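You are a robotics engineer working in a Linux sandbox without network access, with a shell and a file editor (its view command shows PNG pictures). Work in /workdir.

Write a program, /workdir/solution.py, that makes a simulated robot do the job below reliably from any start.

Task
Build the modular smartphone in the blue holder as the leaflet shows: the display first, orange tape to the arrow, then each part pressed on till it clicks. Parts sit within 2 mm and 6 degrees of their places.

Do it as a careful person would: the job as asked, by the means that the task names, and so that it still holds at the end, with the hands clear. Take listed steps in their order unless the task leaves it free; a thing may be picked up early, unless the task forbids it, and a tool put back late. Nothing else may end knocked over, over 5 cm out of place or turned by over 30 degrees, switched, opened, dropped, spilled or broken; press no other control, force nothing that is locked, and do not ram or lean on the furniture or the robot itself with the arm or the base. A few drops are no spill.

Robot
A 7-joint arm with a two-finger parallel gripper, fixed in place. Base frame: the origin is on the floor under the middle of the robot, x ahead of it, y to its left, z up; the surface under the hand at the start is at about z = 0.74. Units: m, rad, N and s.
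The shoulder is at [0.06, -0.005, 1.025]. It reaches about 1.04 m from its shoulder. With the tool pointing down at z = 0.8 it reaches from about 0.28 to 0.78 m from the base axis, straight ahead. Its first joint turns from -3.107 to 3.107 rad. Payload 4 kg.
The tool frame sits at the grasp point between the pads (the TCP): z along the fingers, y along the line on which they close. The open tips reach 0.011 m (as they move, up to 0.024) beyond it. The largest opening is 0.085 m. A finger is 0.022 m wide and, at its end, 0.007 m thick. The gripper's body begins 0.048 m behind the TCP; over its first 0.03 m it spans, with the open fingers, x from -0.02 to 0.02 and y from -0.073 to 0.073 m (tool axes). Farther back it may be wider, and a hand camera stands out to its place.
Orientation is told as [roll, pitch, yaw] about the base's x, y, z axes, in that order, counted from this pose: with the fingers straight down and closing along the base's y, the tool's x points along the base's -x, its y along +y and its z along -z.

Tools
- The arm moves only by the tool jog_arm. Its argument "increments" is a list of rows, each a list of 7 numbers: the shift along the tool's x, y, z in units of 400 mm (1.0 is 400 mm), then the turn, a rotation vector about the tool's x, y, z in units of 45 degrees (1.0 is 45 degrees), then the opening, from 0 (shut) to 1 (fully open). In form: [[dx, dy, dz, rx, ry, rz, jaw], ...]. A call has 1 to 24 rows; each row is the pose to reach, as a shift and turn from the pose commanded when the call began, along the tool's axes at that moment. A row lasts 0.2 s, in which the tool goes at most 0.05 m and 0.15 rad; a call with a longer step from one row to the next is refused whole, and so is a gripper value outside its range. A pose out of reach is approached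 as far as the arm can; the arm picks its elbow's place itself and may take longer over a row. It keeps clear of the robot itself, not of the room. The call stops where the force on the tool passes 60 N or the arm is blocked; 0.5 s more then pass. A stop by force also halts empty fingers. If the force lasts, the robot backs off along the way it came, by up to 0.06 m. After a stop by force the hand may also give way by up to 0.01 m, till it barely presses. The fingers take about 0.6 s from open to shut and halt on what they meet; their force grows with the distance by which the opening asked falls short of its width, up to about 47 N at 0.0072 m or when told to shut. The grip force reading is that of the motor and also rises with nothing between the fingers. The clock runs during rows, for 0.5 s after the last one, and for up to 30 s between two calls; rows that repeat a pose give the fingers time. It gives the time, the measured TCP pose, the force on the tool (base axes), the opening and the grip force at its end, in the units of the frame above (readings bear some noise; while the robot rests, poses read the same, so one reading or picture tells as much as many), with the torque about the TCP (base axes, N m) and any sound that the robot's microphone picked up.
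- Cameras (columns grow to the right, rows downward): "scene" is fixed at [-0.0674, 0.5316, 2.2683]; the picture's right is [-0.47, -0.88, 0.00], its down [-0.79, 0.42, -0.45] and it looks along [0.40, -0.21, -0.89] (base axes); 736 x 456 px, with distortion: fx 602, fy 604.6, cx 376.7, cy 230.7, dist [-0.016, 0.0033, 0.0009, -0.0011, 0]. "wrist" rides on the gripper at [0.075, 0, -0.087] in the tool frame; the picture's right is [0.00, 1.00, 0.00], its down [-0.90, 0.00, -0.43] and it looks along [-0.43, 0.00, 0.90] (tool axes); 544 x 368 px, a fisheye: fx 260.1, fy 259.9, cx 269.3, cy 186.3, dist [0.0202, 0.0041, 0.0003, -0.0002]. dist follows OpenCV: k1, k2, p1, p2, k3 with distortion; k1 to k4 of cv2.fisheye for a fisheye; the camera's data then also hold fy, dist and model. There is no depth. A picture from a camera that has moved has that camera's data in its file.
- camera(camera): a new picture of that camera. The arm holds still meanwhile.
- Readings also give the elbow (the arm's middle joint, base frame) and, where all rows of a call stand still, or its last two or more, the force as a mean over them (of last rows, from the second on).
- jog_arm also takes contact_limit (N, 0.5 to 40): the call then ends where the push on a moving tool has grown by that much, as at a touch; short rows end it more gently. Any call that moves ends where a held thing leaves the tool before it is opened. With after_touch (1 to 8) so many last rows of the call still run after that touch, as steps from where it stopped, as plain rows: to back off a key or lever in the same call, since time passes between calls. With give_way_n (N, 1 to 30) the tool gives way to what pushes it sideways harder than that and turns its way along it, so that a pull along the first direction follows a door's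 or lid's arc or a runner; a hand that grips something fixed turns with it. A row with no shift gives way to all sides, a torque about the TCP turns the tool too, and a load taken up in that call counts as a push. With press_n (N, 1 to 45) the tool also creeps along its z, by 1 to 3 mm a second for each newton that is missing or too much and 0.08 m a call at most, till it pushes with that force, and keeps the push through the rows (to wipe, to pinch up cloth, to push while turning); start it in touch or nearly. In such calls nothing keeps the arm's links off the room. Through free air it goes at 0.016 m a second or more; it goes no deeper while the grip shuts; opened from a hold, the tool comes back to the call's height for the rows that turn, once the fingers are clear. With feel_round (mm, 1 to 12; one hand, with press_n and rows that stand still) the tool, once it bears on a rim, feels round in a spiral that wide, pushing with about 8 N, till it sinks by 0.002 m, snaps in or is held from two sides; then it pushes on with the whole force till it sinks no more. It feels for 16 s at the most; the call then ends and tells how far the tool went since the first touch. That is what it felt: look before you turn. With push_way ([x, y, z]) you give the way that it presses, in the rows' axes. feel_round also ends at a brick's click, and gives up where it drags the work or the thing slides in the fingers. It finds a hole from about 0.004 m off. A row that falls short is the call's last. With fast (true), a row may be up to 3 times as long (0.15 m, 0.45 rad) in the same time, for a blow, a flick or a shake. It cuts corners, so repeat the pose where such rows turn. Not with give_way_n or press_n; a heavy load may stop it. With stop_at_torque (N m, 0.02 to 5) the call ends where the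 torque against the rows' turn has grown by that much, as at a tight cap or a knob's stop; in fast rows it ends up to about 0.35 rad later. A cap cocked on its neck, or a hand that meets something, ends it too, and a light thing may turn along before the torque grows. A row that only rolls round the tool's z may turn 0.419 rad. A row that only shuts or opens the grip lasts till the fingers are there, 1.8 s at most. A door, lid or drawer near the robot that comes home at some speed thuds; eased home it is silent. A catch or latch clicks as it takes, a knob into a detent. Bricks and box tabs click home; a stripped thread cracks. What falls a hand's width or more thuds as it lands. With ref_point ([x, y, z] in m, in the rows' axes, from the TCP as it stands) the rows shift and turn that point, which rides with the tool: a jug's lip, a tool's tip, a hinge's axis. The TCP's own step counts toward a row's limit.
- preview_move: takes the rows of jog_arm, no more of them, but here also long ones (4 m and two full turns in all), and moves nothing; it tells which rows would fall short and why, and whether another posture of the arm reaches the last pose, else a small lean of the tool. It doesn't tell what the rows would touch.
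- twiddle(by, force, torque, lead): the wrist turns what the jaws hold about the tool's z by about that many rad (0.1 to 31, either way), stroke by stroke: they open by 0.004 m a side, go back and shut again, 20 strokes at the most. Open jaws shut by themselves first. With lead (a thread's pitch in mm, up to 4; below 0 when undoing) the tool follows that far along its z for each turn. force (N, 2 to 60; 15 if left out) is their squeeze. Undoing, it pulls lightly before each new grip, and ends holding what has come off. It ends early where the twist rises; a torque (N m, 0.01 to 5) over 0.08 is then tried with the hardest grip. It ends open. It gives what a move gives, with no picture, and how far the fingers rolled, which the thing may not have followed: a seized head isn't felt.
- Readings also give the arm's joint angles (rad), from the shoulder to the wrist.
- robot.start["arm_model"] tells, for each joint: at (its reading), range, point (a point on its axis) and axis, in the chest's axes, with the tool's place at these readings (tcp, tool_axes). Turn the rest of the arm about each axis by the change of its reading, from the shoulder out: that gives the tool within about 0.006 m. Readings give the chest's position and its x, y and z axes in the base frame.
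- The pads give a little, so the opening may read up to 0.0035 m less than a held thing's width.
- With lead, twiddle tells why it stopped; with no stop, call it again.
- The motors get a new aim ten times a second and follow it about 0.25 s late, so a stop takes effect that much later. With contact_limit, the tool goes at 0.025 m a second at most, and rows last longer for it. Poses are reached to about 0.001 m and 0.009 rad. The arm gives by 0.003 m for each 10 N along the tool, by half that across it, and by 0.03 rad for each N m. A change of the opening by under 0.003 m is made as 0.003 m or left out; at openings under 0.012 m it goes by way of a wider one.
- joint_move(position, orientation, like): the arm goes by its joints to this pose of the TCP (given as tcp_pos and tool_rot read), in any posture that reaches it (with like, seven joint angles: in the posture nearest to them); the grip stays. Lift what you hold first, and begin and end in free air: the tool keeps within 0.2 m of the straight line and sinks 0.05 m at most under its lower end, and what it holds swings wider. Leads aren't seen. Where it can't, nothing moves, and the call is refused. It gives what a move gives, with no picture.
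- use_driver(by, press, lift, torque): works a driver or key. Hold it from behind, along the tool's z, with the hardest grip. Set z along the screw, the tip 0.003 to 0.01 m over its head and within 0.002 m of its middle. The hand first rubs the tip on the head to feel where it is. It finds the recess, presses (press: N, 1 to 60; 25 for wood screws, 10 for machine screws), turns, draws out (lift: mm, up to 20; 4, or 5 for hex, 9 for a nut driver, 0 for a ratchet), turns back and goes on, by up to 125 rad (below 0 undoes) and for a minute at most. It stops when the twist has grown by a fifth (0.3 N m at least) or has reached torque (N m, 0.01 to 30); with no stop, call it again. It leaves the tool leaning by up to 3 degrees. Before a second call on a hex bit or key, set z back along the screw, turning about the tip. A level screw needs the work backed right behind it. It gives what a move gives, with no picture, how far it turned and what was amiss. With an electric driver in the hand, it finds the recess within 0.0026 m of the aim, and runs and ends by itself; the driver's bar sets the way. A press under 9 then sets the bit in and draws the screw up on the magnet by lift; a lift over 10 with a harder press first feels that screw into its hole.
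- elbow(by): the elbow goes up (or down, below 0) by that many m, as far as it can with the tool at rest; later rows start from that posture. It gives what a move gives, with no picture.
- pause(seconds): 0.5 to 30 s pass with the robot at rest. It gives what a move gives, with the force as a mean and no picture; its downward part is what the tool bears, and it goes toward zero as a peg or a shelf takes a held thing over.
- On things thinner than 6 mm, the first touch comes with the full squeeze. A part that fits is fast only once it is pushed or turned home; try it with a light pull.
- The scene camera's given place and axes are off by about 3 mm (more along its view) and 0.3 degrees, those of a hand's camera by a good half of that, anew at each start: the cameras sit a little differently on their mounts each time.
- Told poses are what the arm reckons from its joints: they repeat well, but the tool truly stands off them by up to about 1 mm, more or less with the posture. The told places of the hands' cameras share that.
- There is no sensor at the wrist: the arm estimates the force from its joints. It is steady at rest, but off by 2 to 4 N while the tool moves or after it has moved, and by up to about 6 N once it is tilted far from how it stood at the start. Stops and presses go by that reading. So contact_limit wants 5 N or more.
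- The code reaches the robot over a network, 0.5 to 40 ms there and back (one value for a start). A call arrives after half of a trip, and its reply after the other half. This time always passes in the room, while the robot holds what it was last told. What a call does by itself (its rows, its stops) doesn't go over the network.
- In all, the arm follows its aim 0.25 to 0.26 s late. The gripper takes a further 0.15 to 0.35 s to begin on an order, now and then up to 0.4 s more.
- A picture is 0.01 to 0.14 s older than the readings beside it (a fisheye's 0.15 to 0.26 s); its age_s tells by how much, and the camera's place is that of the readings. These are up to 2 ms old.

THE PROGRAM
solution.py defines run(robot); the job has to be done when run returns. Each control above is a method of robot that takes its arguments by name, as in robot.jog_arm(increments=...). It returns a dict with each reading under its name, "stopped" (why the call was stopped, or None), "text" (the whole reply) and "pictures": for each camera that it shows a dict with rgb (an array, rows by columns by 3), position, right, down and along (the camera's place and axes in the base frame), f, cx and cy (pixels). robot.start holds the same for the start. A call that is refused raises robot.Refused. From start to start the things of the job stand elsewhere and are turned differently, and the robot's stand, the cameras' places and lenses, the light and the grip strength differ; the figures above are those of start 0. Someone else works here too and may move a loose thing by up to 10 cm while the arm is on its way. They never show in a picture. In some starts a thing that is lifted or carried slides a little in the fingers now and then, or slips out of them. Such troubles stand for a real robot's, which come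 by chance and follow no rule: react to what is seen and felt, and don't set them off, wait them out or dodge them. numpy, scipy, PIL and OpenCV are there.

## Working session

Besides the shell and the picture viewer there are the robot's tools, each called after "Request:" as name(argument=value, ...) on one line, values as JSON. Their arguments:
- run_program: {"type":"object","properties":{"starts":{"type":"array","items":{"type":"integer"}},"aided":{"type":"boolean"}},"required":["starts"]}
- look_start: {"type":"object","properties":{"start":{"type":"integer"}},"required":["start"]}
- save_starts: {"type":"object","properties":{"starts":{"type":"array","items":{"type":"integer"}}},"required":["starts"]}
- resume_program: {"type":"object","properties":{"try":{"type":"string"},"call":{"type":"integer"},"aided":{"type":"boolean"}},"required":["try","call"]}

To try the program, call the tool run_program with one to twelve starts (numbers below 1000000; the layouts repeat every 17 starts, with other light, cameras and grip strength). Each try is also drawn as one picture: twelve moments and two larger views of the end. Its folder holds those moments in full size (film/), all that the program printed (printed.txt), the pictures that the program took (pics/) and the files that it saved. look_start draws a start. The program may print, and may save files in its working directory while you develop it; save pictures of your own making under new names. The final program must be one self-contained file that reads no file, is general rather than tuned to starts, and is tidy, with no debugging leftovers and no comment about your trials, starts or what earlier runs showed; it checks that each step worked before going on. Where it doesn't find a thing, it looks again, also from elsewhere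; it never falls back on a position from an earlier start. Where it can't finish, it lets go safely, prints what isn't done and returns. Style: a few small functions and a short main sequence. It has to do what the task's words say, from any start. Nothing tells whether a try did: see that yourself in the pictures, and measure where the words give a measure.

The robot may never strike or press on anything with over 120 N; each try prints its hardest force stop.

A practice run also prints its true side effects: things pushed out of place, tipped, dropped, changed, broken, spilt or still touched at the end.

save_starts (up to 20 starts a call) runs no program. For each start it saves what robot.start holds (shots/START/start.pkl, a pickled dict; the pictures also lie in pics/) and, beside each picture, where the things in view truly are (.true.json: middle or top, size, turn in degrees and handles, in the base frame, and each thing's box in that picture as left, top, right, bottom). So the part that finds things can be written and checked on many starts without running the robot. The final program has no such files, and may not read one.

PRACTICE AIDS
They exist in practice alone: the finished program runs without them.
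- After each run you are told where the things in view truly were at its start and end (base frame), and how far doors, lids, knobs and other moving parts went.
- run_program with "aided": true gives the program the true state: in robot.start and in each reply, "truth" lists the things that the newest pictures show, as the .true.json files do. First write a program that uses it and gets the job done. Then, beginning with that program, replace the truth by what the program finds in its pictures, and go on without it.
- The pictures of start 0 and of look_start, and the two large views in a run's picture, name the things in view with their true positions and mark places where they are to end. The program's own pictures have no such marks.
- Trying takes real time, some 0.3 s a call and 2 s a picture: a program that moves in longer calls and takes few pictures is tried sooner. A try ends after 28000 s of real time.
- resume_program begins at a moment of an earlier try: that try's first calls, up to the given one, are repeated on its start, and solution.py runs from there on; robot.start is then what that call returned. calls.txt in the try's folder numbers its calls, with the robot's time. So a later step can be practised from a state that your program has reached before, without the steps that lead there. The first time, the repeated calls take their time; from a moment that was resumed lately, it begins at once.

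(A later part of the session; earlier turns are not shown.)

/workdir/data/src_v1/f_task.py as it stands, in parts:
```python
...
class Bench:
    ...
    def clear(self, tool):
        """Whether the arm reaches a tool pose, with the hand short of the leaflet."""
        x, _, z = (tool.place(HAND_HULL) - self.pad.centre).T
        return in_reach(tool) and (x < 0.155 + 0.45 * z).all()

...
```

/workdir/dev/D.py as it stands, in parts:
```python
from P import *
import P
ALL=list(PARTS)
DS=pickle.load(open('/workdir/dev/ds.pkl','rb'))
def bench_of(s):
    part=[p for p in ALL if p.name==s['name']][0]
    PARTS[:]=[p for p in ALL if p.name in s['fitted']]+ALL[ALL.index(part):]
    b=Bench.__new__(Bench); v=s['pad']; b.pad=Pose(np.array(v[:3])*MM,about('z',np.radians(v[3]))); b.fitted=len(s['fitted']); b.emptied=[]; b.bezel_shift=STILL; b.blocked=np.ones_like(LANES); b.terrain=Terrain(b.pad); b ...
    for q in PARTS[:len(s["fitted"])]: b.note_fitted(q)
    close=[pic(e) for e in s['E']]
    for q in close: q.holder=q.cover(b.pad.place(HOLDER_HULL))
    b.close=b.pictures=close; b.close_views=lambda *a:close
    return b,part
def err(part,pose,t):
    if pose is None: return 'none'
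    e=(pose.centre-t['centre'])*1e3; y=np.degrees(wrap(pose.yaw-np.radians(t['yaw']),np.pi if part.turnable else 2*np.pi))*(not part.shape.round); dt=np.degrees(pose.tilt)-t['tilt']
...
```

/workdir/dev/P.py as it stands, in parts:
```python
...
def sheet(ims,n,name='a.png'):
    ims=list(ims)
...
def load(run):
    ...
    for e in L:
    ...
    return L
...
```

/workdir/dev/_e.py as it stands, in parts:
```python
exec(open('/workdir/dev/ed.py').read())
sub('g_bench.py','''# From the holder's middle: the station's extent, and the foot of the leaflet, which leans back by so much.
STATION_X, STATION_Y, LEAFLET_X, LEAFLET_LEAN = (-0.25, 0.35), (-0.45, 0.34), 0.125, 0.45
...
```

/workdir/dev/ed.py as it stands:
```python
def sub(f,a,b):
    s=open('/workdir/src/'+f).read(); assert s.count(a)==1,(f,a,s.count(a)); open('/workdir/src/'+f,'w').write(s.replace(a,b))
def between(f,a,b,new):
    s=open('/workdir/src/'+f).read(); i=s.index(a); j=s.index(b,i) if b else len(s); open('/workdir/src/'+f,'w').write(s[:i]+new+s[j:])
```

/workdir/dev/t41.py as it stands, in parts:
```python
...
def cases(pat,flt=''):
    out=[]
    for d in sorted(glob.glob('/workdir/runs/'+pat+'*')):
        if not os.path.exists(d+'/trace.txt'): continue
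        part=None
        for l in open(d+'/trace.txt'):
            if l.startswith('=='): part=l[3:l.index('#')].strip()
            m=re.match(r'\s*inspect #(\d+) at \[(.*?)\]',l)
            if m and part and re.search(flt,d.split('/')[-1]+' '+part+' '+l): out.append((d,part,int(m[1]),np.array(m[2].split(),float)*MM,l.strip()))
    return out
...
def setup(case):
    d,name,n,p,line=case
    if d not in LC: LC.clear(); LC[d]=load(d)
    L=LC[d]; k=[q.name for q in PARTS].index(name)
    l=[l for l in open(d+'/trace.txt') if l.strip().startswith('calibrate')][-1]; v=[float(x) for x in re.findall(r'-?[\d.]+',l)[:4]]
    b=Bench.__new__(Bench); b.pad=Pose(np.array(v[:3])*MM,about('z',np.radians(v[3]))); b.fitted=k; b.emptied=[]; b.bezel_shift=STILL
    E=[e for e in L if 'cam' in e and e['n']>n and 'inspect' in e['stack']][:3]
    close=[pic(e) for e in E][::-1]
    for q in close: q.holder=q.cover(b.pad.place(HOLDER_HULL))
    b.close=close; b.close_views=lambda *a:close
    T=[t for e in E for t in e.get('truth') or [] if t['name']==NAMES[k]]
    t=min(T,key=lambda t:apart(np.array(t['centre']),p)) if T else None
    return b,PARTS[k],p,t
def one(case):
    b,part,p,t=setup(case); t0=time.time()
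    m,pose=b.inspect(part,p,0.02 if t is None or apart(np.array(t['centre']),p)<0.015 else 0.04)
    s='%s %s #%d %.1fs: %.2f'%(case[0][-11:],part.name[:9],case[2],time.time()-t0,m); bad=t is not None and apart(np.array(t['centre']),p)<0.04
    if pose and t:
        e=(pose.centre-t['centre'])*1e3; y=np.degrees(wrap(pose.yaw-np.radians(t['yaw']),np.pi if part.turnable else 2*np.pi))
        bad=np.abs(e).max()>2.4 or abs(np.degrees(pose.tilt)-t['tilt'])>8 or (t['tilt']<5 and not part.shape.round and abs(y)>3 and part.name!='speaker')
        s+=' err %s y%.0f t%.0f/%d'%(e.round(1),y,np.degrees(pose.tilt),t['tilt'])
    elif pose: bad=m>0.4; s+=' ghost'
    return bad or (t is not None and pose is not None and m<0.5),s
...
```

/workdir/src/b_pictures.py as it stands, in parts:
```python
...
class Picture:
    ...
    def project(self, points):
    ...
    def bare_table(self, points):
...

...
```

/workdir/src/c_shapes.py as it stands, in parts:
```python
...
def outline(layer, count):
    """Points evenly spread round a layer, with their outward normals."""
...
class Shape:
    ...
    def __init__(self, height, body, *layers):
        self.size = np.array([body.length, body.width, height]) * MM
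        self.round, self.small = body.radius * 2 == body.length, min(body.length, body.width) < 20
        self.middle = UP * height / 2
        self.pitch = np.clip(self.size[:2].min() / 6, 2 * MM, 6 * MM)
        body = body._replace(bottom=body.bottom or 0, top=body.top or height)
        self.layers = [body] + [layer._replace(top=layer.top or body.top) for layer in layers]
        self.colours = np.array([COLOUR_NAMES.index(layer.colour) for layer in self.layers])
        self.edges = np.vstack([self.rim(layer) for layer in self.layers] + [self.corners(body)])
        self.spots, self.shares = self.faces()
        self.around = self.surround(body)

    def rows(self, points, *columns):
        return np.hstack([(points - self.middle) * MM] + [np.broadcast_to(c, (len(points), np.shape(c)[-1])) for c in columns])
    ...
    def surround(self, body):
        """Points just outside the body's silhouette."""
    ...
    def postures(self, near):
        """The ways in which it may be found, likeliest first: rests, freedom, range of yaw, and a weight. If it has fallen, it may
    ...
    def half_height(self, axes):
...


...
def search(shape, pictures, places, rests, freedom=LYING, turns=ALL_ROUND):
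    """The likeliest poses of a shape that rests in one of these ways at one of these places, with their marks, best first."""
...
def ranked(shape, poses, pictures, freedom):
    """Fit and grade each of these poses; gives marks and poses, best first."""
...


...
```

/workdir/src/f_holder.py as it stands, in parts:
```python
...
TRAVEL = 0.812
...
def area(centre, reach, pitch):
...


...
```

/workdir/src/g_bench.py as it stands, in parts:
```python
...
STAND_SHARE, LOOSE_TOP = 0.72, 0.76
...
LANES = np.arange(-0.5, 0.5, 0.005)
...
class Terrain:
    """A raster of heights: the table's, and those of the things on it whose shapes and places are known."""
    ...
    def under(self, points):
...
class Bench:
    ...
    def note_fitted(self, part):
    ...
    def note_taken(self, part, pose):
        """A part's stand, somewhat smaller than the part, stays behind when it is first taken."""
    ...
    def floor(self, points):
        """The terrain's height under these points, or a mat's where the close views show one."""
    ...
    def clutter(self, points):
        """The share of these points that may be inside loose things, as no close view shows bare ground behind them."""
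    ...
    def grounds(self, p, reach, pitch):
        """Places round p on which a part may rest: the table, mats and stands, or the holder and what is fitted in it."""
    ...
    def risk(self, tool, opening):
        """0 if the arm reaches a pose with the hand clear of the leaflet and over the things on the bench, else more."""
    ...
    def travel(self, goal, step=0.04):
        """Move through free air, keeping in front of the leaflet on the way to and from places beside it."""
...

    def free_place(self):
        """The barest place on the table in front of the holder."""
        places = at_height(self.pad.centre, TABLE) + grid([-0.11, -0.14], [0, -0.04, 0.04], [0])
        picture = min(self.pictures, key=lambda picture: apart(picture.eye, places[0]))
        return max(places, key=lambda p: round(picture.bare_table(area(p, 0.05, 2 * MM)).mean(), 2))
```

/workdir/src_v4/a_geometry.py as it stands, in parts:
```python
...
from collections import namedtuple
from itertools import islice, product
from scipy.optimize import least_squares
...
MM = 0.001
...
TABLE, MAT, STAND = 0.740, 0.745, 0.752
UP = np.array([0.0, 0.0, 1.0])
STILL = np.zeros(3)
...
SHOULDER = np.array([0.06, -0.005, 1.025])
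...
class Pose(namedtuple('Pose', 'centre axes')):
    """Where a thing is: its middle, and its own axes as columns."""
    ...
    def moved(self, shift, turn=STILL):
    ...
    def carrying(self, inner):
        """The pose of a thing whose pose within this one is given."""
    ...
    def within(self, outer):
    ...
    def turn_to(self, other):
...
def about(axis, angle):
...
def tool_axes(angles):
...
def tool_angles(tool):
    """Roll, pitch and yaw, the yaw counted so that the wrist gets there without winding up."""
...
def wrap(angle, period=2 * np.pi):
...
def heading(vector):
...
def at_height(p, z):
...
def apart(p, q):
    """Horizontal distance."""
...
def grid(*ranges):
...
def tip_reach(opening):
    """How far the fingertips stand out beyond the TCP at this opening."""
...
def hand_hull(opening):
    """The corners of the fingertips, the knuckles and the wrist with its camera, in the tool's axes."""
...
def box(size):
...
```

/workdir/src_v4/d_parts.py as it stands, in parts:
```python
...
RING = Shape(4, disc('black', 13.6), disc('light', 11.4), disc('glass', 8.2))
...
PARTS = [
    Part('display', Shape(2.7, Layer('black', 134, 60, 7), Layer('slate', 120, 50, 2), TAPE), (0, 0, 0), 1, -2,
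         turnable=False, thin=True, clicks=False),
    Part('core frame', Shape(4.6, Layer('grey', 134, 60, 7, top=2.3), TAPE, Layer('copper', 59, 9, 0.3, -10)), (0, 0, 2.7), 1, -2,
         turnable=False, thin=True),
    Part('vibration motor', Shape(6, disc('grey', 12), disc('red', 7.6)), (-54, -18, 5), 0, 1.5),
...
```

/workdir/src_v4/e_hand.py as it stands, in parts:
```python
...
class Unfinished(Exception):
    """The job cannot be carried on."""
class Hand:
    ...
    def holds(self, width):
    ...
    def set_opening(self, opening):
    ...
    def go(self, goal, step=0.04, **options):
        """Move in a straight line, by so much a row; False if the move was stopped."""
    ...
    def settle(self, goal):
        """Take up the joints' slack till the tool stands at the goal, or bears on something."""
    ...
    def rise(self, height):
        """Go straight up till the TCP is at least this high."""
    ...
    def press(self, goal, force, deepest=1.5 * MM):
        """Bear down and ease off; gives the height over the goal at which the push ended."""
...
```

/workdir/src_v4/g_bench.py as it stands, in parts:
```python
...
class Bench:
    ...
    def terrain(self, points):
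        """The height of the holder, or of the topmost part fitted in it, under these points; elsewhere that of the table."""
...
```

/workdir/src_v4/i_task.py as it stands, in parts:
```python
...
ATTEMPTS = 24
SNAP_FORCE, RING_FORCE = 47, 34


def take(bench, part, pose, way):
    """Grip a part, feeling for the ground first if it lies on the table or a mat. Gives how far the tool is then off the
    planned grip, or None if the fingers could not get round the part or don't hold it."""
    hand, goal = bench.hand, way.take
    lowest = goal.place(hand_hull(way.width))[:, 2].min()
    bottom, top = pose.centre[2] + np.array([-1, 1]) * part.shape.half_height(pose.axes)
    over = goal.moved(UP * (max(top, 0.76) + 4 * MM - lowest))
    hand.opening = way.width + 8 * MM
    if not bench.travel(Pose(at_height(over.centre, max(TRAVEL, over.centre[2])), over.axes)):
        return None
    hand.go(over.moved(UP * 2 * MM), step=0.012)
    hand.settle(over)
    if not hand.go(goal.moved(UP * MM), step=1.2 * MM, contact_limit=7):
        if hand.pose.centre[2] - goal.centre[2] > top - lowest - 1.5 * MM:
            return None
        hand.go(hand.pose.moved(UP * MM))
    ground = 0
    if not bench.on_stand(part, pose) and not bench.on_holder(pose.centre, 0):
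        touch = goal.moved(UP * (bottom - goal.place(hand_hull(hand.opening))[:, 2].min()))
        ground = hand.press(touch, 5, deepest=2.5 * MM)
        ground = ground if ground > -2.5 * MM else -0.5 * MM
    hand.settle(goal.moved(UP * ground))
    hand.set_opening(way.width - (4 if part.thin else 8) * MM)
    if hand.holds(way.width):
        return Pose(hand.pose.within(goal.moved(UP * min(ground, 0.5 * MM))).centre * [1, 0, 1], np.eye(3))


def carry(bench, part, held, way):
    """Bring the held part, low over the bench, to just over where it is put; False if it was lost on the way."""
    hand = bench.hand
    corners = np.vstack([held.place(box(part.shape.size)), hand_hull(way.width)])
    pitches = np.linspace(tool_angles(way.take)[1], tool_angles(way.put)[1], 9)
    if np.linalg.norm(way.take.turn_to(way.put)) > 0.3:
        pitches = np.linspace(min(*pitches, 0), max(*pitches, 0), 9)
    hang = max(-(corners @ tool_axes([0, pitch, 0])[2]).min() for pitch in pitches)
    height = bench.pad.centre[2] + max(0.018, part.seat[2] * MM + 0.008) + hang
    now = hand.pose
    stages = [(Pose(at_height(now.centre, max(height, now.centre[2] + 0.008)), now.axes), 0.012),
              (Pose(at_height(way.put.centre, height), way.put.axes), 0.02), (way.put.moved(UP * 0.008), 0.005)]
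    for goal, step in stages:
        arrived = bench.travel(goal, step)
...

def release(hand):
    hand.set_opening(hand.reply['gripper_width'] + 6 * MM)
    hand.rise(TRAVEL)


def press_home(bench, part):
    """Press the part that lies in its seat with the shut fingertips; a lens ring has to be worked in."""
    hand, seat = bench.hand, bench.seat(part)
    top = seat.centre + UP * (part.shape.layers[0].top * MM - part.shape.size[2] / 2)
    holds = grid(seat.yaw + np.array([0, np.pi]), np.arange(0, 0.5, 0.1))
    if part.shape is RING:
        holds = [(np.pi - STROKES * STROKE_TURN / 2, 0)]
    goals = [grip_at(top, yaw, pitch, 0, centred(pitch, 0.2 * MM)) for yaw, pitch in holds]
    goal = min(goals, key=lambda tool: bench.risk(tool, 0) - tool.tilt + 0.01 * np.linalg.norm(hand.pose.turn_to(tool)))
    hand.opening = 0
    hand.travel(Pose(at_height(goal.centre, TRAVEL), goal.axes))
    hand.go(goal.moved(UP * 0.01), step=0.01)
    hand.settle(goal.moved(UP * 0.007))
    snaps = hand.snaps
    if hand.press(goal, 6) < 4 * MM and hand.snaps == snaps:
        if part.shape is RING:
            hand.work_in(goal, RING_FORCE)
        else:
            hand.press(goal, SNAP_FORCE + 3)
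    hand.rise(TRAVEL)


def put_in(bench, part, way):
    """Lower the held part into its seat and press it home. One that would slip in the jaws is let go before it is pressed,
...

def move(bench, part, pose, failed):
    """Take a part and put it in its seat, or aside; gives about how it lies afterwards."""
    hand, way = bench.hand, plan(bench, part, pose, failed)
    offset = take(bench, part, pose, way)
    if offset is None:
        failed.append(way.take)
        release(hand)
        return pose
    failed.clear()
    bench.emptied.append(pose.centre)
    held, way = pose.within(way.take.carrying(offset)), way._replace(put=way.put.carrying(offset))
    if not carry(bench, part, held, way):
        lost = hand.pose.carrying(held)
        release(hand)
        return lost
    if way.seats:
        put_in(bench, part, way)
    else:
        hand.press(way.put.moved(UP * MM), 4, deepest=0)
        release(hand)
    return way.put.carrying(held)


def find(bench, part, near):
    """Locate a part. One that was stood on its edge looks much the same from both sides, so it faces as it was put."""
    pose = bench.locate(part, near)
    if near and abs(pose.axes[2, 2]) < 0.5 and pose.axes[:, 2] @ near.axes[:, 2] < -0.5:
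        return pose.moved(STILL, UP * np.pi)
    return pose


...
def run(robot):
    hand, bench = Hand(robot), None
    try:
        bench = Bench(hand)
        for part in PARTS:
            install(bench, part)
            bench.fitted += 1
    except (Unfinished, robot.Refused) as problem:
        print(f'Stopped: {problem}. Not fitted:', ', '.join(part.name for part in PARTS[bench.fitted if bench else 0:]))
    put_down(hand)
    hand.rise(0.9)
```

```bash
cd /workdir && export OMP_NUM_THREADS=1 && cat > src/h_grips.py <<'E'
# ---------------------------------------------------------------- planning grips

# A way to move a part: the tool's poses where it takes it and puts it, the width gripped, the height of the ground that is to be
# felt for first (0 for none), and whether the part goes to its seat.
Way = namedtuple('Way', 'take put width ground seats')
FINGER_EDGE, OVER_GROUND = 0.011, 0.2 * MM
RIGHTING_UP, RIGHTING_DOWN = np.radians([57, -47])
# A lens ring looks round, but catches only near every eighth of a turn; so each new grip twists it on a little.
TWIST = np.radians(9)


def forward(yaw):
    """The level direction from the fingers to the camera."""
    return tool_axes([0, 0, yaw])[:, 0]


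def upward(tool):
    """The steepest way up between the fingers, for a unit of height."""
    way = UP - tool.axes[:, 1] * tool.axes[2, 1]
    return way / way[2]


def grip_at(spot, yaw, pitch, width, behind, roll=0):
    """The tool pose with the fingertips' lowest corners so far behind a spot, and level with it."""
    axes = about('ZX', [yaw, roll]) @ tool_axes([0, pitch, 0])
    return Pose(spot - forward(yaw) * behind - axes @ [-FINGER_EDGE, 0, tip_reach(width)], axes)


def centred(pitch, gap):
    """How far behind a spot the fingertips' corners go for their middles, or edges so far over them, to be at it."""
    return min(FINGER_EDGE, gap / np.tan(pitch + 1e-6))


def grip_yaws(shape, pose, across):
    """The tool's yaws at which the jaws close along this axis of a part."""
    if shape.round and abs(pose.axes[2, 2]) > 0.9:
        return pose.yaw + np.arange(8) * np.pi / 4
    return heading(pose.axes[:, across]) + np.array([0.5, 1.5]) * np.pi


def fingertips(tool, width, heights=(0,)):
    """Points across both fingers, so far up from their tips, on their way in to a part's width."""
    gaps = np.outer([-1, 1], width / 2 + np.array([-1, 2, 6, 10]) * MM).ravel()
    return tool.place(grid(np.linspace(-0.012, 0.012, 9), gaps, tip_reach(width) - np.array(heights)))


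def bite(shape, pose, tool, width):
    """How far both fingers reach down a part's sides."""
    side = pose.within(tool).place(shape.sides)
    side = side[(np.abs(side[:, 0]) < FINGER_EDGE) & (np.abs(side[:, 1]) > width / 2 - 3 * MM)]
    return tip_reach(width) - max(side[sign * side[:, 1] > 0, 2].min(initial=1) for sign in (1, -1))


def tip_spot(bench, part, pose, tips):
    """The spot under a part's middle at which the fingertips are so high over its underside, yet off the ground,
    and the height of that ground if it is the table or a mat."""
    bottom = pose.centre[2] - part.shape.half_height(pose.axes)
    on_stand, on_holder = bench.on_stand(part, pose), bench.on_holder(pose.centre, 0)
    raised = on_stand or on_holder and part.shape is RING
    return at_height(pose.centre, bottom + (tips if raised else max(tips, OVER_GROUND))), 0 if on_stand or on_holder else bottom


def seat_ways(bench, part, pose):
    """Ways to take an upright part straight to its seat, with their costs."""
    shape, seat = part.shape, bench.seat(part)
    width, length = shape.size[part.across], shape.size[1 - part.across]
    period = (np.pi / 2 if width == length else np.pi) if part.turnable else 2 * np.pi
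    level = Pose(pose.centre, about('z', seat.yaw + (TWIST if shape.round else wrap(pose.yaw - seat.yaw, period))))
    spot, ground = tip_spot(bench, part, pose, part.tips * MM)
    least = 20 if part.thin and not bench.on_stand(part, pose) else 0
    shifts = np.array([0, 20, 40, 51] if length > 0.1 else [0, -2, 2, -4, 4, -6, 6] if length < 0.02 else [0]) * MM
    for yaw, pitch, shift, flip in product(grip_yaws(shape, level, part.across), np.radians(np.arange(least, 56, 5)),
                                           shifts, [0, np.pi][:1 + part.turnable]):
        if shape.round:
            level = Pose(pose.centre, about('z', yaw + (1 - part.across) * np.pi / 2))
        behind = centred(pitch, (0.5 if shape.round else 1.2) * MM) + shift
        if shift <= 0 <= behind or pitch == 0 or length > 0.1:
            take = grip_at(spot, yaw, pitch, width, behind)
            put = Pose(seat.centre, seat.axes @ about('z', flip)).carrying(take.within(level))
            cost = pitch + abs(shift) * (15 if length > 0.1 else 40) + 0.1 * flip * (not shape.round)
            yield cost, Way(take, put, width, ground, True)


def rightings(bench, part, pose, across):
    """Grips with which a part that lies on its side or upside down is turned towards upright: cost, way, and last pitch."""
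    shape, width = part.shape, part.shape.size[across]
    spot, ground = tip_spot(bench, part, pose, OVER_GROUND)
    for yaw in grip_yaws(shape, pose, across):
        half, facing = np.abs(forward(yaw) @ pose.axes) @ shape.size / 2, forward(yaw) @ pose.axes[:, 2]
        if facing > 0.6:
            cost, pitch, end, behind = 1, 0, RIGHTING_UP, half + MM
        elif facing < -0.6:
            cost, pitch, end, behind = 1.3, 0, RIGHTING_DOWN, 2 * FINGER_EDGE - half - MM
        elif pose.axes[2, 2] < -0.8:
            cost, pitch, end = 1.3 + 20 * half, RIGHTING_UP, RIGHTING_DOWN if half > 0.012 else RIGHTING_UP - np.pi / 2
            behind = -0.5 * MM if shape.round else half - 3 * MM
        else:
            continue
        yield cost, Way(grip_at(spot, yaw, pitch, width, behind), None, width, ground, False), end


def lifts(bench, part, pose, across):
    """Grips that just lift a part, however it leans, with the jaws level or rolled with it and as deep as the ground allows:
    cost, way, and the last pitch, which levels it."""
    size, axes = part.shape.size, pose.axes.T
    along, third = sorted({0, 1, 2} - {across}, key=lambda axis: abs(axes[axis, 2]))
    level = np.cross(UP, axes[along]) * np.sign(np.cross(UP, axes[along]) @ axes[across])
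    shifts = np.unique(np.linspace(-1, 1, 9) * max(0, size[along] / 2 - 9 * MM))
    for share, sign, pitch, shift in product((0, 0.5, 1), (1, -1), (0, 0.3, 0.5)[part.thin:], shifts):
        line = sign * ((1 - share) * level + share * axes[across])
        line /= np.linalg.norm(line)
        yaw, width = heading(line) - np.pi / 2, np.abs(axes @ line) @ size
        take = grip_at(pose.centre + shift * axes[along], yaw, pitch, width, centred(pitch, MM), np.arcsin(line[2]))
        up = upward(take)
        take = take.moved(-up * (np.abs(axes[[across, third]] @ up) @ size[[across, third]] / 2 + 2 * MM))
        tips = fingertips(take, width)
        room = (tips[:, 2] - bench.floor(tips)).min()
        take = take.moved(up * max(0, OVER_GROUND - room))
        ground = take.place(hand_hull(width))[:, 2].min() - max(room, OVER_GROUND)
        weak = np.clip(3 - bite(part.shape, pose, take, width) / MM, 0, 3) ** 2
        slope = np.arcsin(axes[along, 2]) * np.sign(axes[along] @ forward(yaw))
        cost = 4 + 0.5 * pitch + 20 * abs(shift) + 3 * np.linalg.norm(np.cross(line, axes[across])) + abs(line[2]) + weak
        yield cost, Way(take, None, width, ground, False), np.clip(pitch - slope, 0, 0.9)


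def aside_ways(bench, part, pose):
    """Ways to put a part on the free table, on the way turning it towards upright if the grip allows, with their costs."""
    shape, place = part.shape, bench.free_place(part.shape.size.max())
    if shape.round:
        pose = Pose(pose.centre, pose.axes @ about('z', np.arctan2(-pose.axes[2, 0], pose.axes[2, 1])))
    yaws = heading(place - SHOULDER) + np.radians([45, -45, 60, -60, 75, -75])
    later = [0.1 * abs(yaw - yaws.mean()) + bench.risk(grip_at(place, yaw + np.pi, RIGHTING_UP, 0.02, 0), 0.02) / 9 for yaw in yaws]
    for across in np.flatnonzero((4.5 * MM < shape.size) & (shape.size < 0.07) & (np.abs(pose.axes[2]) < 0.7)):
        for cost, way, end in chain(rightings(bench, part, pose, across), lifts(bench, part, pose, across)):
            inner = pose.within(way.take)
            corners = np.vstack([inner.place(box(shape.size)), hand_hull(way.width)])
            for yaw, extra in zip(yaws, later):
                axes = tool_axes([0, end, yaw + np.pi * (end >= 0)])
                yield cost + extra, way._replace(put=Pose(at_height(place - axes @ inner.centre, TABLE - (corners @ axes[2]).min()), axes))


def plan(bench, part, pose, failed):
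    """The best way to move a part: in reach, with room for the fingers, and unlike the grips that have failed."""
    def hazards(way):
        repeats = sum(apart(way.take.centre, other.centre) < 0.015 and abs(way.take.axes[:, 1] @ other.axes[:, 1]) > 0.9 for other in failed)
        total = 2.5 * repeats + 6 * bench.clutter(fingertips(way.take, way.width + 8 * MM, (0, 5 * MM)))
        for tool in way[:2]:
            tips = fingertips(tool, way.width)
            crowding = np.clip((bench.terrain.under(tips) - tips[:, 2]).max() / MM + min(part.tips, 0) - 0.2, 0, 1)
            total += crowding + bench.risk(tool, way.width + 8 * MM) + 0.05 * abs(tool_angles(tool)[2] - 3.9)
        return total

    level = pose.tilt < min(0.2, 4 * MM / part.shape.size[part.across])
    least, best = np.inf, None
    for cost, way in sorted(chain(aside_ways(bench, part, pose), seat_ways(bench, part, pose) if level else []), key=lambda entry: entry[0]):
        if cost < least:
            least, best = min((least, best), (cost + hazards(way), way), key=lambda entry: entry[0])
    if not best:
        raise Unfinished(f'the {part.name} lies so that it cannot be gripped')
    return best


E
python3 - <<'E'
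exec(open('/workdir/dev/ed.py').read())
sub('a_geometry.py','import islice, product','import chain, islice, product')
sub('c_shapes.py',"        self.around = self.surround(body)\n","""        self.around = self.surround(body)
        self.sides = (np.vstack([outline(body, 120)[0] + UP * z for z in (body.bottom, body.top)]) - self.middle) * MM
""")
between('g_bench.py','    def free_place(','\n\n\n','''    def free_place(self, span):
        """The barest place on the table in front of the holder for a thing of this span."""
        places = at_height(self.pad.centre, TABLE) - grid(max(0.11, 0.075 + span / 2) + np.array([0, 0.03]), [0, 0.04, -0.04], [0])
        picture = min(self.pictures, key=lambda picture: apart(picture.eye, places[0]))
        return max(places, key=lambda p: round(picture.bare_table(area(p, 0.05, 2 * MM)).mean(), 2))''')
between('i_task.py','def take(','def release(','''def take(bench, part, pose, way):
    """Grip a part, feeling for the ground first if that is close under the fingertips. Gives how far the tool is then off the
    planned grip, or None if the fingers could not get round the part or don't hold it."""
    hand, goal, up = bench.hand, way.take, upward(way.take)
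    hand.opening = way.width + 8 * MM
    lowest, lowest_open = (goal.place(hand_hull(opening))[:, 2].min() for opening in (way.width, hand.opening))
    over = goal.moved(up * (max(pose.centre[2] + part.shape.half_height(pose.axes), LOOSE_TOP) + 4 * MM - lowest))
    if not bench.travel(Pose(at_height(over.centre, max(TRAVEL, over.centre[2])), over.axes)):
        return None
    hand.go(over.moved(UP * 2 * MM), step=0.012)
    hand.settle(over)
    if not hand.go(goal.moved(up * MM), step=1.2 * MM, contact_limit=7):
        if bite(part.shape, pose, hand.pose, way.width) < MM:
            return None
        hand.go(hand.pose.moved(up * MM))
    error = 0
    if lowest - way.ground < 2 * MM:
        error = hand.press(goal.moved(up * (way.ground - lowest_open)), 5, deepest=2.5 * MM)
        error = error if error > -2.5 * MM else -0.5 * MM
    hand.settle(goal.moved(up * error))
    hand.set_opening(way.width - (4 if part.thin else 8) * MM)
    if hand.holds(way.width):
        return Pose(hand.pose.within(goal.moved(up * min(error, 0.5 * MM))).centre * [1, 0, 1], np.eye(3))


def carry(bench, part, held, way):
    """Bring the held part, low over the bench, to just over where it is put; False if it was lost on the way."""
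    hand = bench.hand
    corners = np.vstack([held.place(box(part.shape.size)), hand_hull(way.width)])
    shares = np.linspace(0, 1, 5) if np.linalg.norm(way.take.turn_to(way.put)) > 0.3 else [1]
    leans = product(np.linspace(tool_angles(way.take), tool_angles(way.put), 9), shares)
    hang = max(-(corners @ tool_axes(angles * share)[2]).min() for angles, share in leans)
    height = bench.pad.centre[2] + max(0.018, part.seat[2] * MM + 0.008) + hang
    now = hand.pose
    stages = [(Pose(at_height(now.centre, max(height, now.centre[2] + 0.008)), now.axes), 0.012),
              (Pose(at_height(way.put.centre, height), way.put.axes), 0.02), (way.put.moved(UP * 0.008), 0.005)]
    for goal, step in stages:
        arrived = bench.travel(goal, step)
        if not hand.holds(way.width):
            return False
        if not arrived:
            raise Unfinished(f'the arm could not bring the {part.name} to its place')
    hand.settle(way.put.moved(UP * 0.0075))
    return hand.holds(way.width)


''')
between('i_task.py','def release(','def press_home(','''def release(hand, more=6 * MM):
    hand.set_opening(hand.reply['gripper_width'] + more)
    hand.rise(TRAVEL)


''')
between('i_task.py','def move(','def find(','''def move(bench, part, pose, failed):
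    """Take a part and put it in its seat, or aside; gives about how it lies afterwards."""
    hand, way = bench.hand, plan(bench, part, pose, failed)
    failed.append(way.take)
    offset = take(bench, part, pose, way)
    if offset is None:
        release(hand)
        return pose
    bench.note_taken(part, pose)
    held, way = pose.within(way.take.carrying(offset)), way._replace(put=way.put.carrying(offset))
    if not carry(bench, part, held, way):
        lost = hand.pose.carrying(held)
        release(hand)
        return lost.moved((pose.centre - lost.centre) * STOPPING_WAY / max(STOPPING_WAY, apart(pose.centre, lost.centre)))
    failed.clear()
    if way.seats:
        put_in(bench, part, way)
    else:
        hand.press(way.put.moved(UP * MM), 4, deepest=0)
        release(hand, 0.014)
    return way.put.carrying(held)


''')
sub('i_task.py',"SNAP_FORCE, RING_FORCE = 47, 34\n","SNAP_FORCE, RING_FORCE = 47, 34\nSTOPPING_WAY = 0.025\n")
sub('i_task.py',"            bench.fitted += 1\n","            bench.note_fitted(part)\n")
E
cat /tmp/a0 /tmp/a1; ls dev/poses*
```

```text
0 logic board 174 0.41 BAD [ 0.  1. -4.] y-180 t180 5s
4 display 3 0.48 ok 18s
7 speaker 0 0.77 BAD [-1. -0.  0.] y-90 t0 1sls: cannot access 'dev/poses*': No such file or directory
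```

```bash
cd /workdir && export OMP_NUM_THREADS=1 && python3 - <<'E'
exec(open('/workdir/dev/ed.py').read())
sub('h_grips.py',"level = pose.tilt < min(0.2, 4 * MM / part.shape.size[part.across])","level = pose.tilt < np.clip(4 * MM / part.shape.size.max(), 0.07, 0.2)")
E
sleep 420; cat /tmp/a0 /tmp/a1; ls dev/poses*
```

```text
0 logic board 174 0.41 BAD [ 0.  1. -4.] y-180 t180 5s
4 display 3 0.48 ok 18s
68 display 4 0.32 ok 19s
7 speaker 0 0.77 BAD [-1. -0.  0.] y-90 t0 1s
27 module bracket 27 0.55 BAD [ 0. -1.  1.] y1 t22 19s
49 display 16 0.49 ok 21s
59 display 14 0.47 ok 21s
75 battery 33 0.48 ok 8s
95 core frame 11 0.49 ok 23s
dev/poses0.pkl
dev/poses1.pkl
```

```bash
cd /workdir/dev && export OMP_NUM_THREADS=1 && cat > t64.py <<'E'
from D import *
import P
old=P.polish
def new(shape,pose,pictures,freedom):
    mark=0; chance=np.random.default_rng(0)
    sizes=np.r_[[1.3*MM]*3,[3*MM/shape.size.max()]*3]*(freedom>0)
    for _ in range(4):
        steps=chance.normal(size=(10 if mark>0.6 or not mark else 24,6))*sizes
        poses=[Pose(pose.centre,pose.axes@turn) for turn in about('z',np.arange(4)*np.pi/2)]
        poses+=[pose.moved(step[:3],step[3:]) for step in steps]
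        before,(mark,pose)=mark,ranked(shape,poses,pictures,freedom)[0]
        if mark<before+0.01: break
    return mark,pose
for i in map(int,sys.argv[1].split(',')):
    s=DS[i]; b,part=bench_of(s); t=s['truth']; c=np.array(t['centre']); shape=part.shape; out=[]
    for seed in range(5):
        rng=np.random.default_rng(seed); p=c+rng.uniform(-0.015,0.015,3); yaw=np.radians(t['yaw'])+rng.uniform(-0.25,0.25)
        rests,fr,turns,w=list(shape.postures(Pose(p,about('z',yaw))))[1]
        F=search(shape,b.close,b.grounds(p,0.04+shape.size.max()/4,shape.pitch),rests,fr,turns)
        out.append('%.2f>%.2f/%.2f/%.2f'%(F[0][0],old(shape,F[0][1],b.close,fr)[0],new(shape,F[0][1],b.close,fr)[0],old(shape,F[1][1],b.close,fr)[0]))
    print(i,*out,flush=True)
E
(python3 t64.py 4,68,95 > /tmp/a0 & python3 t64.py 49,59,90 > /tmp/a1; wait; cat /tmp/a0 /tmp/a1)
```

```text
4 0.36>0.67/0.67/0.27 0.67>0.67/0.67/0.42 0.67>0.67/0.67/0.67 0.67>0.67/0.67/0.24 0.29>0.67/0.67/0.67
68 0.60>0.60/0.60/0.23 0.60>0.60/0.60/0.35 0.60>0.60/0.60/0.60 0.60>0.60/0.60/0.17 0.60>0.60/0.60/0.19
95 0.53>0.54/0.54/0.26 0.53>0.54/0.54/0.24 0.54>0.54/0.54/0.25 0.53>0.54/0.54/0.54 0.54>0.54/0.54/0.30
49 0.53>0.54/0.54/0.15 0.54>0.54/0.54/0.54 0.54>0.54/0.54/0.54 0.54>0.54/0.54/0.18 0.52>0.54/0.54/0.54
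59 0.49>0.51/0.51/0.21 0.24>0.51/0.51/0.52 0.25>0.51/0.51/0.22 0.32>0.51/0.51/0.51 0.50>0.51/0.51/0.51
90 0.36>0.56/0.56/0.31 0.37>0.56/0.56/0.56 0.37>0.56/0.56/0.36 0.36>0.56/0.56/0.41 0.41>0.41/0.56/0.56
```

```bash
cd /workdir/dev && export OMP_NUM_THREADS=1 && cat > t65.py <<'E'
from D import *
R={**pickle.load(open('poses0.pkl','rb')),**pickle.load(open('poses1.pkl','rb'))}
ims=[]
for i in map(int,sys.argv[1].split(',')):
    s=DS[i]; b,part=bench_of(s); pose=Pose(*R[i]); t0=time.time(); w=plan(b,part,pose,[])
    tips=fingertips(w.take,w.width); q=b.close[0]; u=q.project(pose.centre); k=1.8 if part.shape.size.max()<0.1 else 1.1
    M=np.array([[k,0,160-k*u[0]],[0,k,130-k*u[1]]]); im=np.clip(cv2.warpAffine(q.rgb,M,(320,260),flags=cv2.INTER_CUBIC),0,255).astype(np.uint8)
    for p in q.project(tips)@M[:,:2].T+M[:,2]: cv2.circle(im,tuple(np.int32(p*8)),10,(255,0,255),-1,cv2.LINE_AA,3)
    cv2.putText(im,'%d t%d'%(i,s['truth']['tilt']),(2,14),0,0.5,(255,255,0),1,cv2.LINE_AA); ims.append(im)
    print(i,part.name[:8],'t',s['truth']['tilt'],'seat' if w.seats else 'aside','roll %.0f'%np.degrees(np.arcsin(w.take.axes[2,1])),np.degrees(tool_angles(w.take))[1:].round(),'w %.1f bite %.1f low %.1f gr %.1f clut %.2f endp %.0f'%(w.width*1e3,bite(part.shape,pose,w.take,w.width)*1e3,w.take.place(hand_hull(w.width))[:,2].min()*1e3,w.ground*1e3,b.clutter(fingertips(w.take,w.width+0.008,(0,0.005))),np.degrees(tool_angles(w.put)[1])),'%.1fs'%(time.time()-t0))
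sheet(ims,5)
E
python3 t65.py 9,15,26,27,30,35,44,46,47,48,49,54,59,62,66,73,75,76,84,85,87,90,92,95,97
```

```text
9 logic bo t 9 aside roll 1 [ 17. 274.] w 52.0 bite 2.9 low 741.3 gr 740.7 clut 0.00 endp 9 0.2s
15 battery t 13 aside roll 0 [ -0. 269.] w 42.0 bite 8.5 low 769.0 gr 768.8 clut 0.00 endp 0 0.3s
26 module b t 13 aside roll -8 [  0. 221.] w 53.5 bite 8.3 low 754.3 gr 753.3 clut 0.00 endp 10 0.2s
27 module b t 27 aside roll 8 [ 17. 166.] w 18.0 bite 8.9 low 750.0 gr 749.0 clut 0.00 endp 37 0.2s
30 display t 12 aside roll 12 [ 17. 277.] w 60.0 bite 2.7 low 746.1 gr 745.9 clut 0.06 endp 18 0.2s
35 core fra t 4 aside roll 1 [ 17. 273.] w 60.0 bite 4.1 low 754.1 gr 745.3 clut 0.00 endp 21 0.1s
44 battery t 6 aside roll -0 [ 17. 267.] w 42.0 bite 7.7 low 748.9 gr 745.3 clut 0.03 endp 11 0.6s
46 charging t 41 aside roll 0 [  0. 175.] w 40.0 bite 33.5 low 739.8 gr 0.0 clut 0.00 endp 57 0.2s
47 back she t 20 aside roll -20 [  0. 267.] w 60.0 bite 9.4 low 746.1 gr 745.9 clut 0.00 endp 3 0.1s
48 back she t 23 aside roll -23 [  0. 271.] w 60.0 bite 9.7 low 743.3 gr 743.1 clut 0.04 endp 1 0.1s
49 display t 16 aside roll -16 [16. 84.] w 60.0 bite 4.0 low 741.3 gr 741.1 clut 0.08 endp 17 0.3s
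54 module b t 29 aside roll 4 [  0. 172.] w 18.0 bite 3.5 low 760.8 gr 760.6 clut 0.00 endp 28 0.1s
59 display t 14 aside roll -14 [17. 84.] w 60.0 bite 3.9 low 741.2 gr 741.0 clut 0.06 endp 17 0.2s
62 core fra t 17 aside roll -9 [ 17. 263.] w 60.0 bite 2.6 low 745.9 gr 745.7 clut 0.04 endp 18 0.1s
66 core fra t 10 aside roll -9 [ 28. 262.] w 60.0 bite 2.5 low 746.2 gr 746.0 clut 0.00 endp 30 0.4s
73 logic bo t 4 seat roll 0 [ 20. 270.] w 52.0 bite 1.2 low 745.8 gr 745.6 clut 0.01 endp 20 0.2s
75 battery t 33 aside roll 0 [ 0. 90.] w 42.0 bite 12.0 low 761.3 gr 761.1 clut 0.00 endp 0 0.3s
76 battery t 37 aside roll 3 [ 0. 92.] w 42.0 bite 15.3 low 760.3 gr 758.7 clut 0.00 endp 0 0.3s
84 logic bo t 25 aside roll -0 [ 17. 182.] w 41.0 bite 4.7 low 748.9 gr 743.6 clut 0.00 endp 0 0.2s
85 battery t 11 aside roll 0 [  0. 269.] w 42.0 bite 10.0 low 755.3 gr 747.7 clut 0.02 endp 11 0.3s
87 charging t 13 aside roll -8 [  0. 181.] w 40.0 bite 8.8 low 745.1 gr 744.9 clut 0.00 endp 0 0.2s
90 display t 4 seat roll 0 [ 20. 270.] w 60.0 bite 2.4 low 757.3 gr 757.1 clut 0.00 endp 20 0.1s
92 core fra t 19 aside roll -9 [ 17. 268.] w 59.9 bite 2.3 low 746.0 gr 745.8 clut 0.01 endp 19 0.1s
95 core fra t 11 aside roll -11 [ 28. 260.] w 60.0 bite 4.4 low 743.9 gr 741.2 clut 0.15 endp 30 0.3s
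97 core fra t 10 aside roll -10 [ 17. 268.] w 60.0 bite 4.1 low 743.7 gr 743.0 clut 0.17 endp 19 0.3s
```

View /workdir/view/a.png

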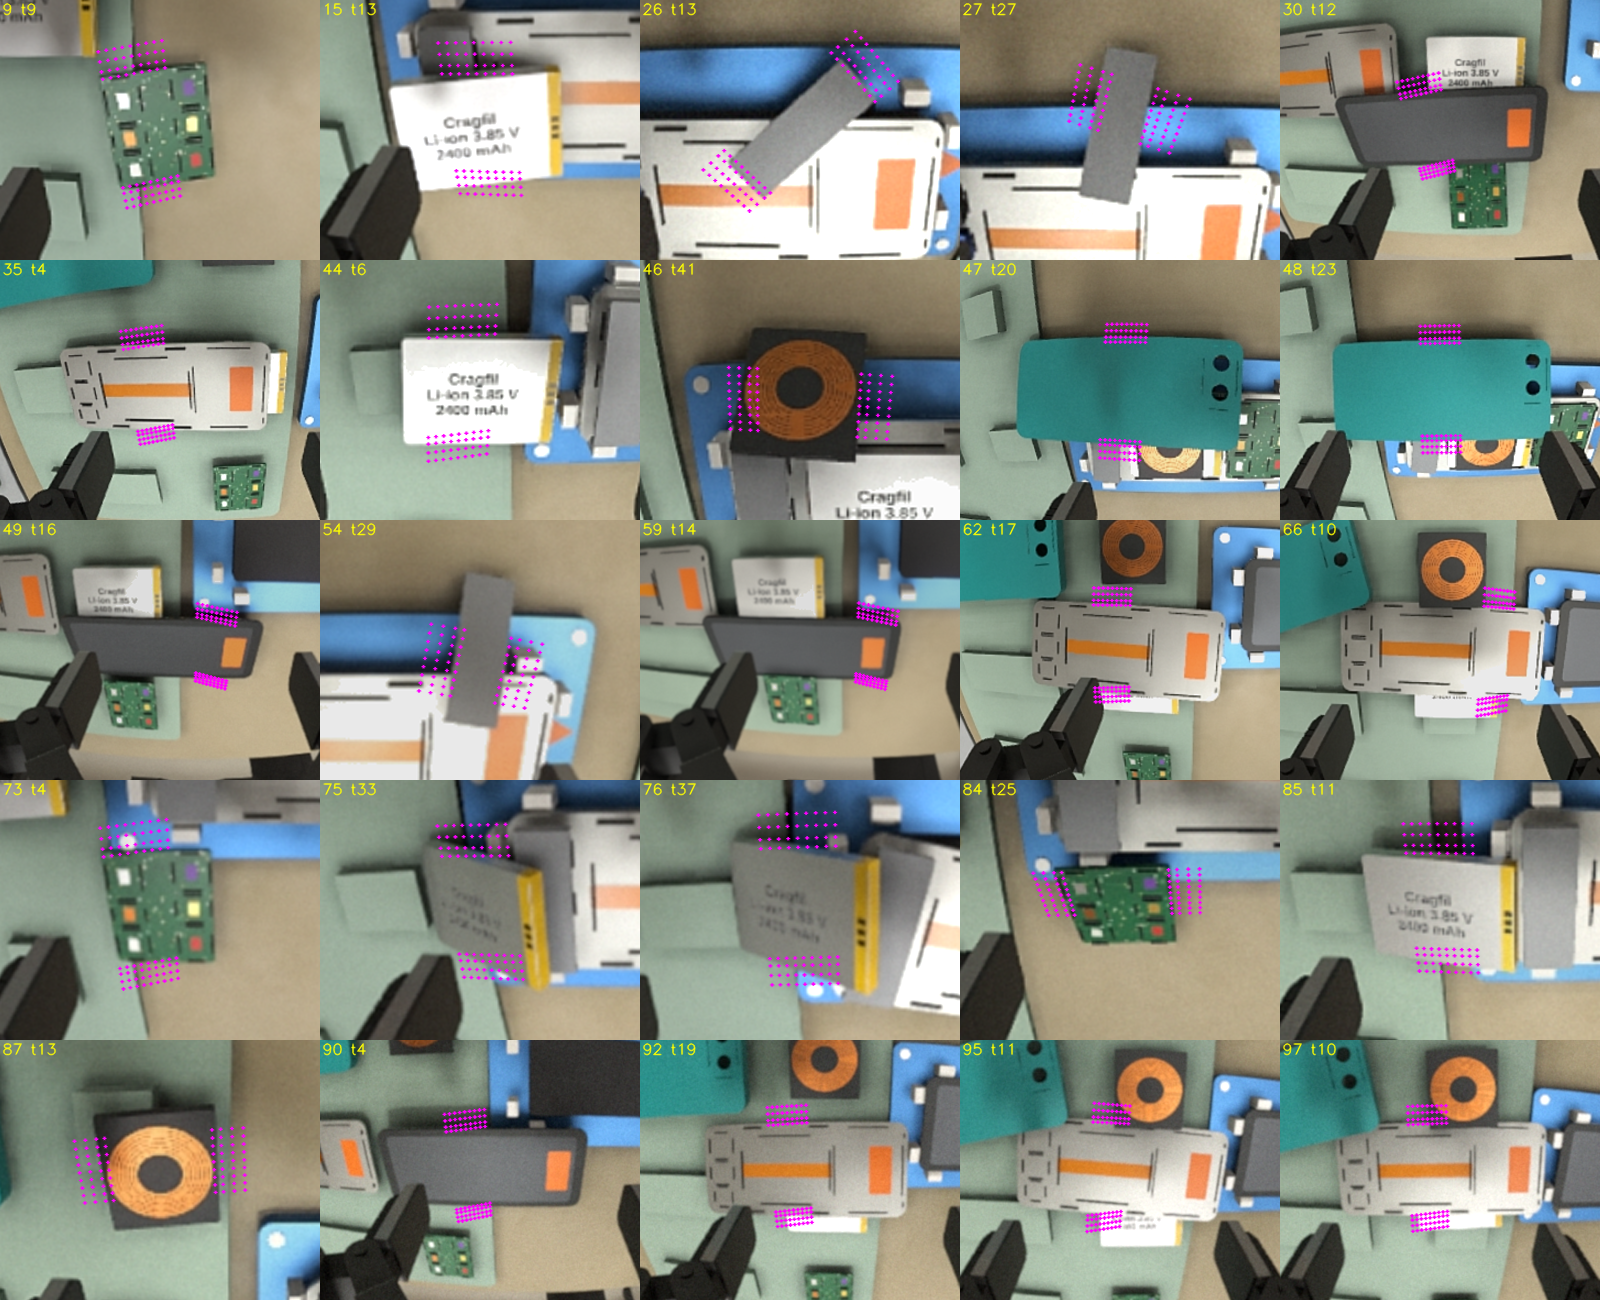

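```bash
cd /workdir && export OMP_NUM_THREADS=1 && python3 - <<'E'
exec(open('/workdir/dev/ed.py').read())
sub('h_grips.py',"    for yaw in grip_yaws(shape, pose, across):\n        half,","    for yaw in grip_yaws(shape, pose, across) if pose.tilt > 0.8 else []:\n        half,")
between('h_grips.py',"        weak = np.clip(","def aside_ways","""        levelling = pitch - np.arcsin(axes[along, 2]) * np.sign(axes[along] @ forward(yaw))
        end = np.clip(levelling, 0, 0.9)
        askew = 3 * np.linalg.norm(np.cross(line, axes[across])) + abs(line[2]) + abs(levelling - end)
        yield 4 + 0.5 * pitch + 20 * abs(shift) + askew, Way(take, None, width, ground, False), end


""")
between('h_grips.py',"def plan(",None,'''def hazards(bench, part, pose, way):
    """The cost of a shallow bite, of things in the fingers' way, and of poses that are hard to reach."""
    total = np.clip(3 - bite(part.shape, pose, way.take, way.width) / MM, 0, 3) ** 2
    total += 6 * bench.clutter(fingertips(way.take, way.width + 8 * MM, (0, 5 * MM)))
    for tool in (way.take, way.put):
        tips = fingertips(tool, way.width)
        sunk = (bench.terrain.under(tips) - tips[:, 2]).max() / MM + min(part.tips, 0) - 0.2
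        total += np.interp(sunk, [0, 1, 11], [0, 1, 4]) + bench.risk(tool, way.width + 8 * MM) + 0.05 * abs(tool_angles(tool)[2] - 3.9)
    return total


def plan(bench, part, pose, failed):
    """The best way to move a part, unlike the grips that have failed."""
    level = pose.tilt < np.clip(4 * MM / part.shape.size.max(), 0.07, 0.2)
    least, best = np.inf, None
    for cost, way in chain(seat_ways(bench, part, pose) if level else [], aside_ways(bench, part, pose)):
        cost += 2.5 * sum(apart(way.take.centre, tool.centre) < 0.015 and abs(way.take.axes[:, 1] @ tool.axes[:, 1]) > 0.9 for tool in failed)
        if cost < least and (cost := cost + hazards(bench, part, pose, way)) < least:
            least, best = cost, way
    if not best:
        raise Unfinished(f'the {part.name} lies so that it cannot be gripped')
    return best


''')
s=open('/workdir/dev/t41.py').read()
s=s.replace("b.fitted=k; b.emptied=[]; b.bezel_shift=STILL","b.fitted=0; b.emptied=[]; b.bezel_shift=STILL; b.terrain=Terrain(b.pad); b.blocked=np.ones_like(LANES); b.taken=set()\n    for q in PARTS[:k]: b.note_fitted(q)")
s=s.replace("else 0.04)","else 0.04,Pose(p,about('z',np.radians(t['yaw']) if t else 0)) if case[5] else None)")
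s=s.replace("if l.startswith('=='): part=l[3:l.index('#')].strip()","if l.startswith('=='): part=l[3:l.index('#')].strip(); handled=False\n            if ' plan ' in l: handled=True").replace("*MM,l.strip()))","*MM,l.strip(),handled))").replace("d,name,n,p,line=case","d,name,n,p,line,_=case")
open('/workdir/dev/t41.py','w').write(s)
E
cd dev; python3 t65.py 46,73,90,54,27,84 ; time timeout 540 python3 t41.py '050_start[56][1489]'
```

```text
46 charging t 41 aside roll -0 [  0. 175.] w 40.0 bite 3.5 low 760.6 gr 760.4 clut 0.00 endp 41 0.4s
73 logic bo t 4 seat roll 0 [ 30. 270.] w 52.0 bite 1.6 low 745.8 gr 745.6 clut 0.00 endp 30 0.2s
90 display t 4 seat roll 0 [ 30. 270.] w 60.0 bite 2.7 low 757.3 gr 757.1 clut 0.00 endp 30 0.1s
54 module b t 29 aside roll 4 [  0. 172.] w 18.0 bite 3.5 low 760.8 gr 760.6 clut 0.00 endp 28 0.2s
27 module b t 27 aside roll 8 [ 17. 166.] w 18.0 bite 8.9 low 750.0 gr 749.0 clut 0.00 endp 37 0.2s
84 logic bo t 25 aside roll -0 [ 17. 182.] w 41.0 bite 4.7 low 748.9 gr 743.6 clut 0.00 endp 0 0.3s
BAD 050_start59 camera be #929 1.2s: 0.85 ghost
BAD 050_start59 first len #991 2.3s: 0.62 ghost
BAD 050_start59 first len #1030 0.8s: 0.64 ghost
BAD 050_start59 second le #1202 2.3s: 0.61 ghost
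BAD 050_start59 second le #1245 0.6s: 0.70 ghost
BAD 050_start61 second le #978 2.7s: 0.45 err [ 0.8 -0.7  0.7] y-62 t4/0
BAD 050_start64 camera be #810 1.0s: 0.87 ghost
BAD 050_start64 first len #864 2.5s: 0.61 ghost
BAD 050_start64 first len #898 0.6s: 0.70 ghost
BAD 050_start64 first len #949 0.6s: 0.68 ghost
BAD 050_start64 first len #984 0.6s: 0.70 ghost
BAD 050_start64 second le #1012 2.4s: 0.56 ghost
BAD 050_start64 second le #1051 0.7s: 0.71 ghost
BAD 050_start64 second le #1098 0.6s: 0.70 ghost
BAD 050_start64 second le #1140 0.6s: 0.70 ghost
BAD 050_start64 second le #1191 0.6s: 0.74 ghost
BAD 050_start64 second le #1230 0.6s: 0.72 ghost
BAD 050_start69 first len #883 0.9s: 0.78 ghost
BAD 050_start69 first len #922 1.9s: 0.76 ghost
BAD 050_start69 first len #962 1.9s: 0.78 ghost
BAD 050_start69 first len #1004 3.1s: 0.62 ghost
BAD 050_start69 first len #1048 0.9s: 0.68 ghost
BAD 050_start69 second le #1088 2.5s: 0.62 ghost
BAD 050_start69 second le #1129 0.7s: 0.73 ghost
141 cases 24 bad
real	2m47.553s
user	5m27.889s
sys	0m0.515s
```

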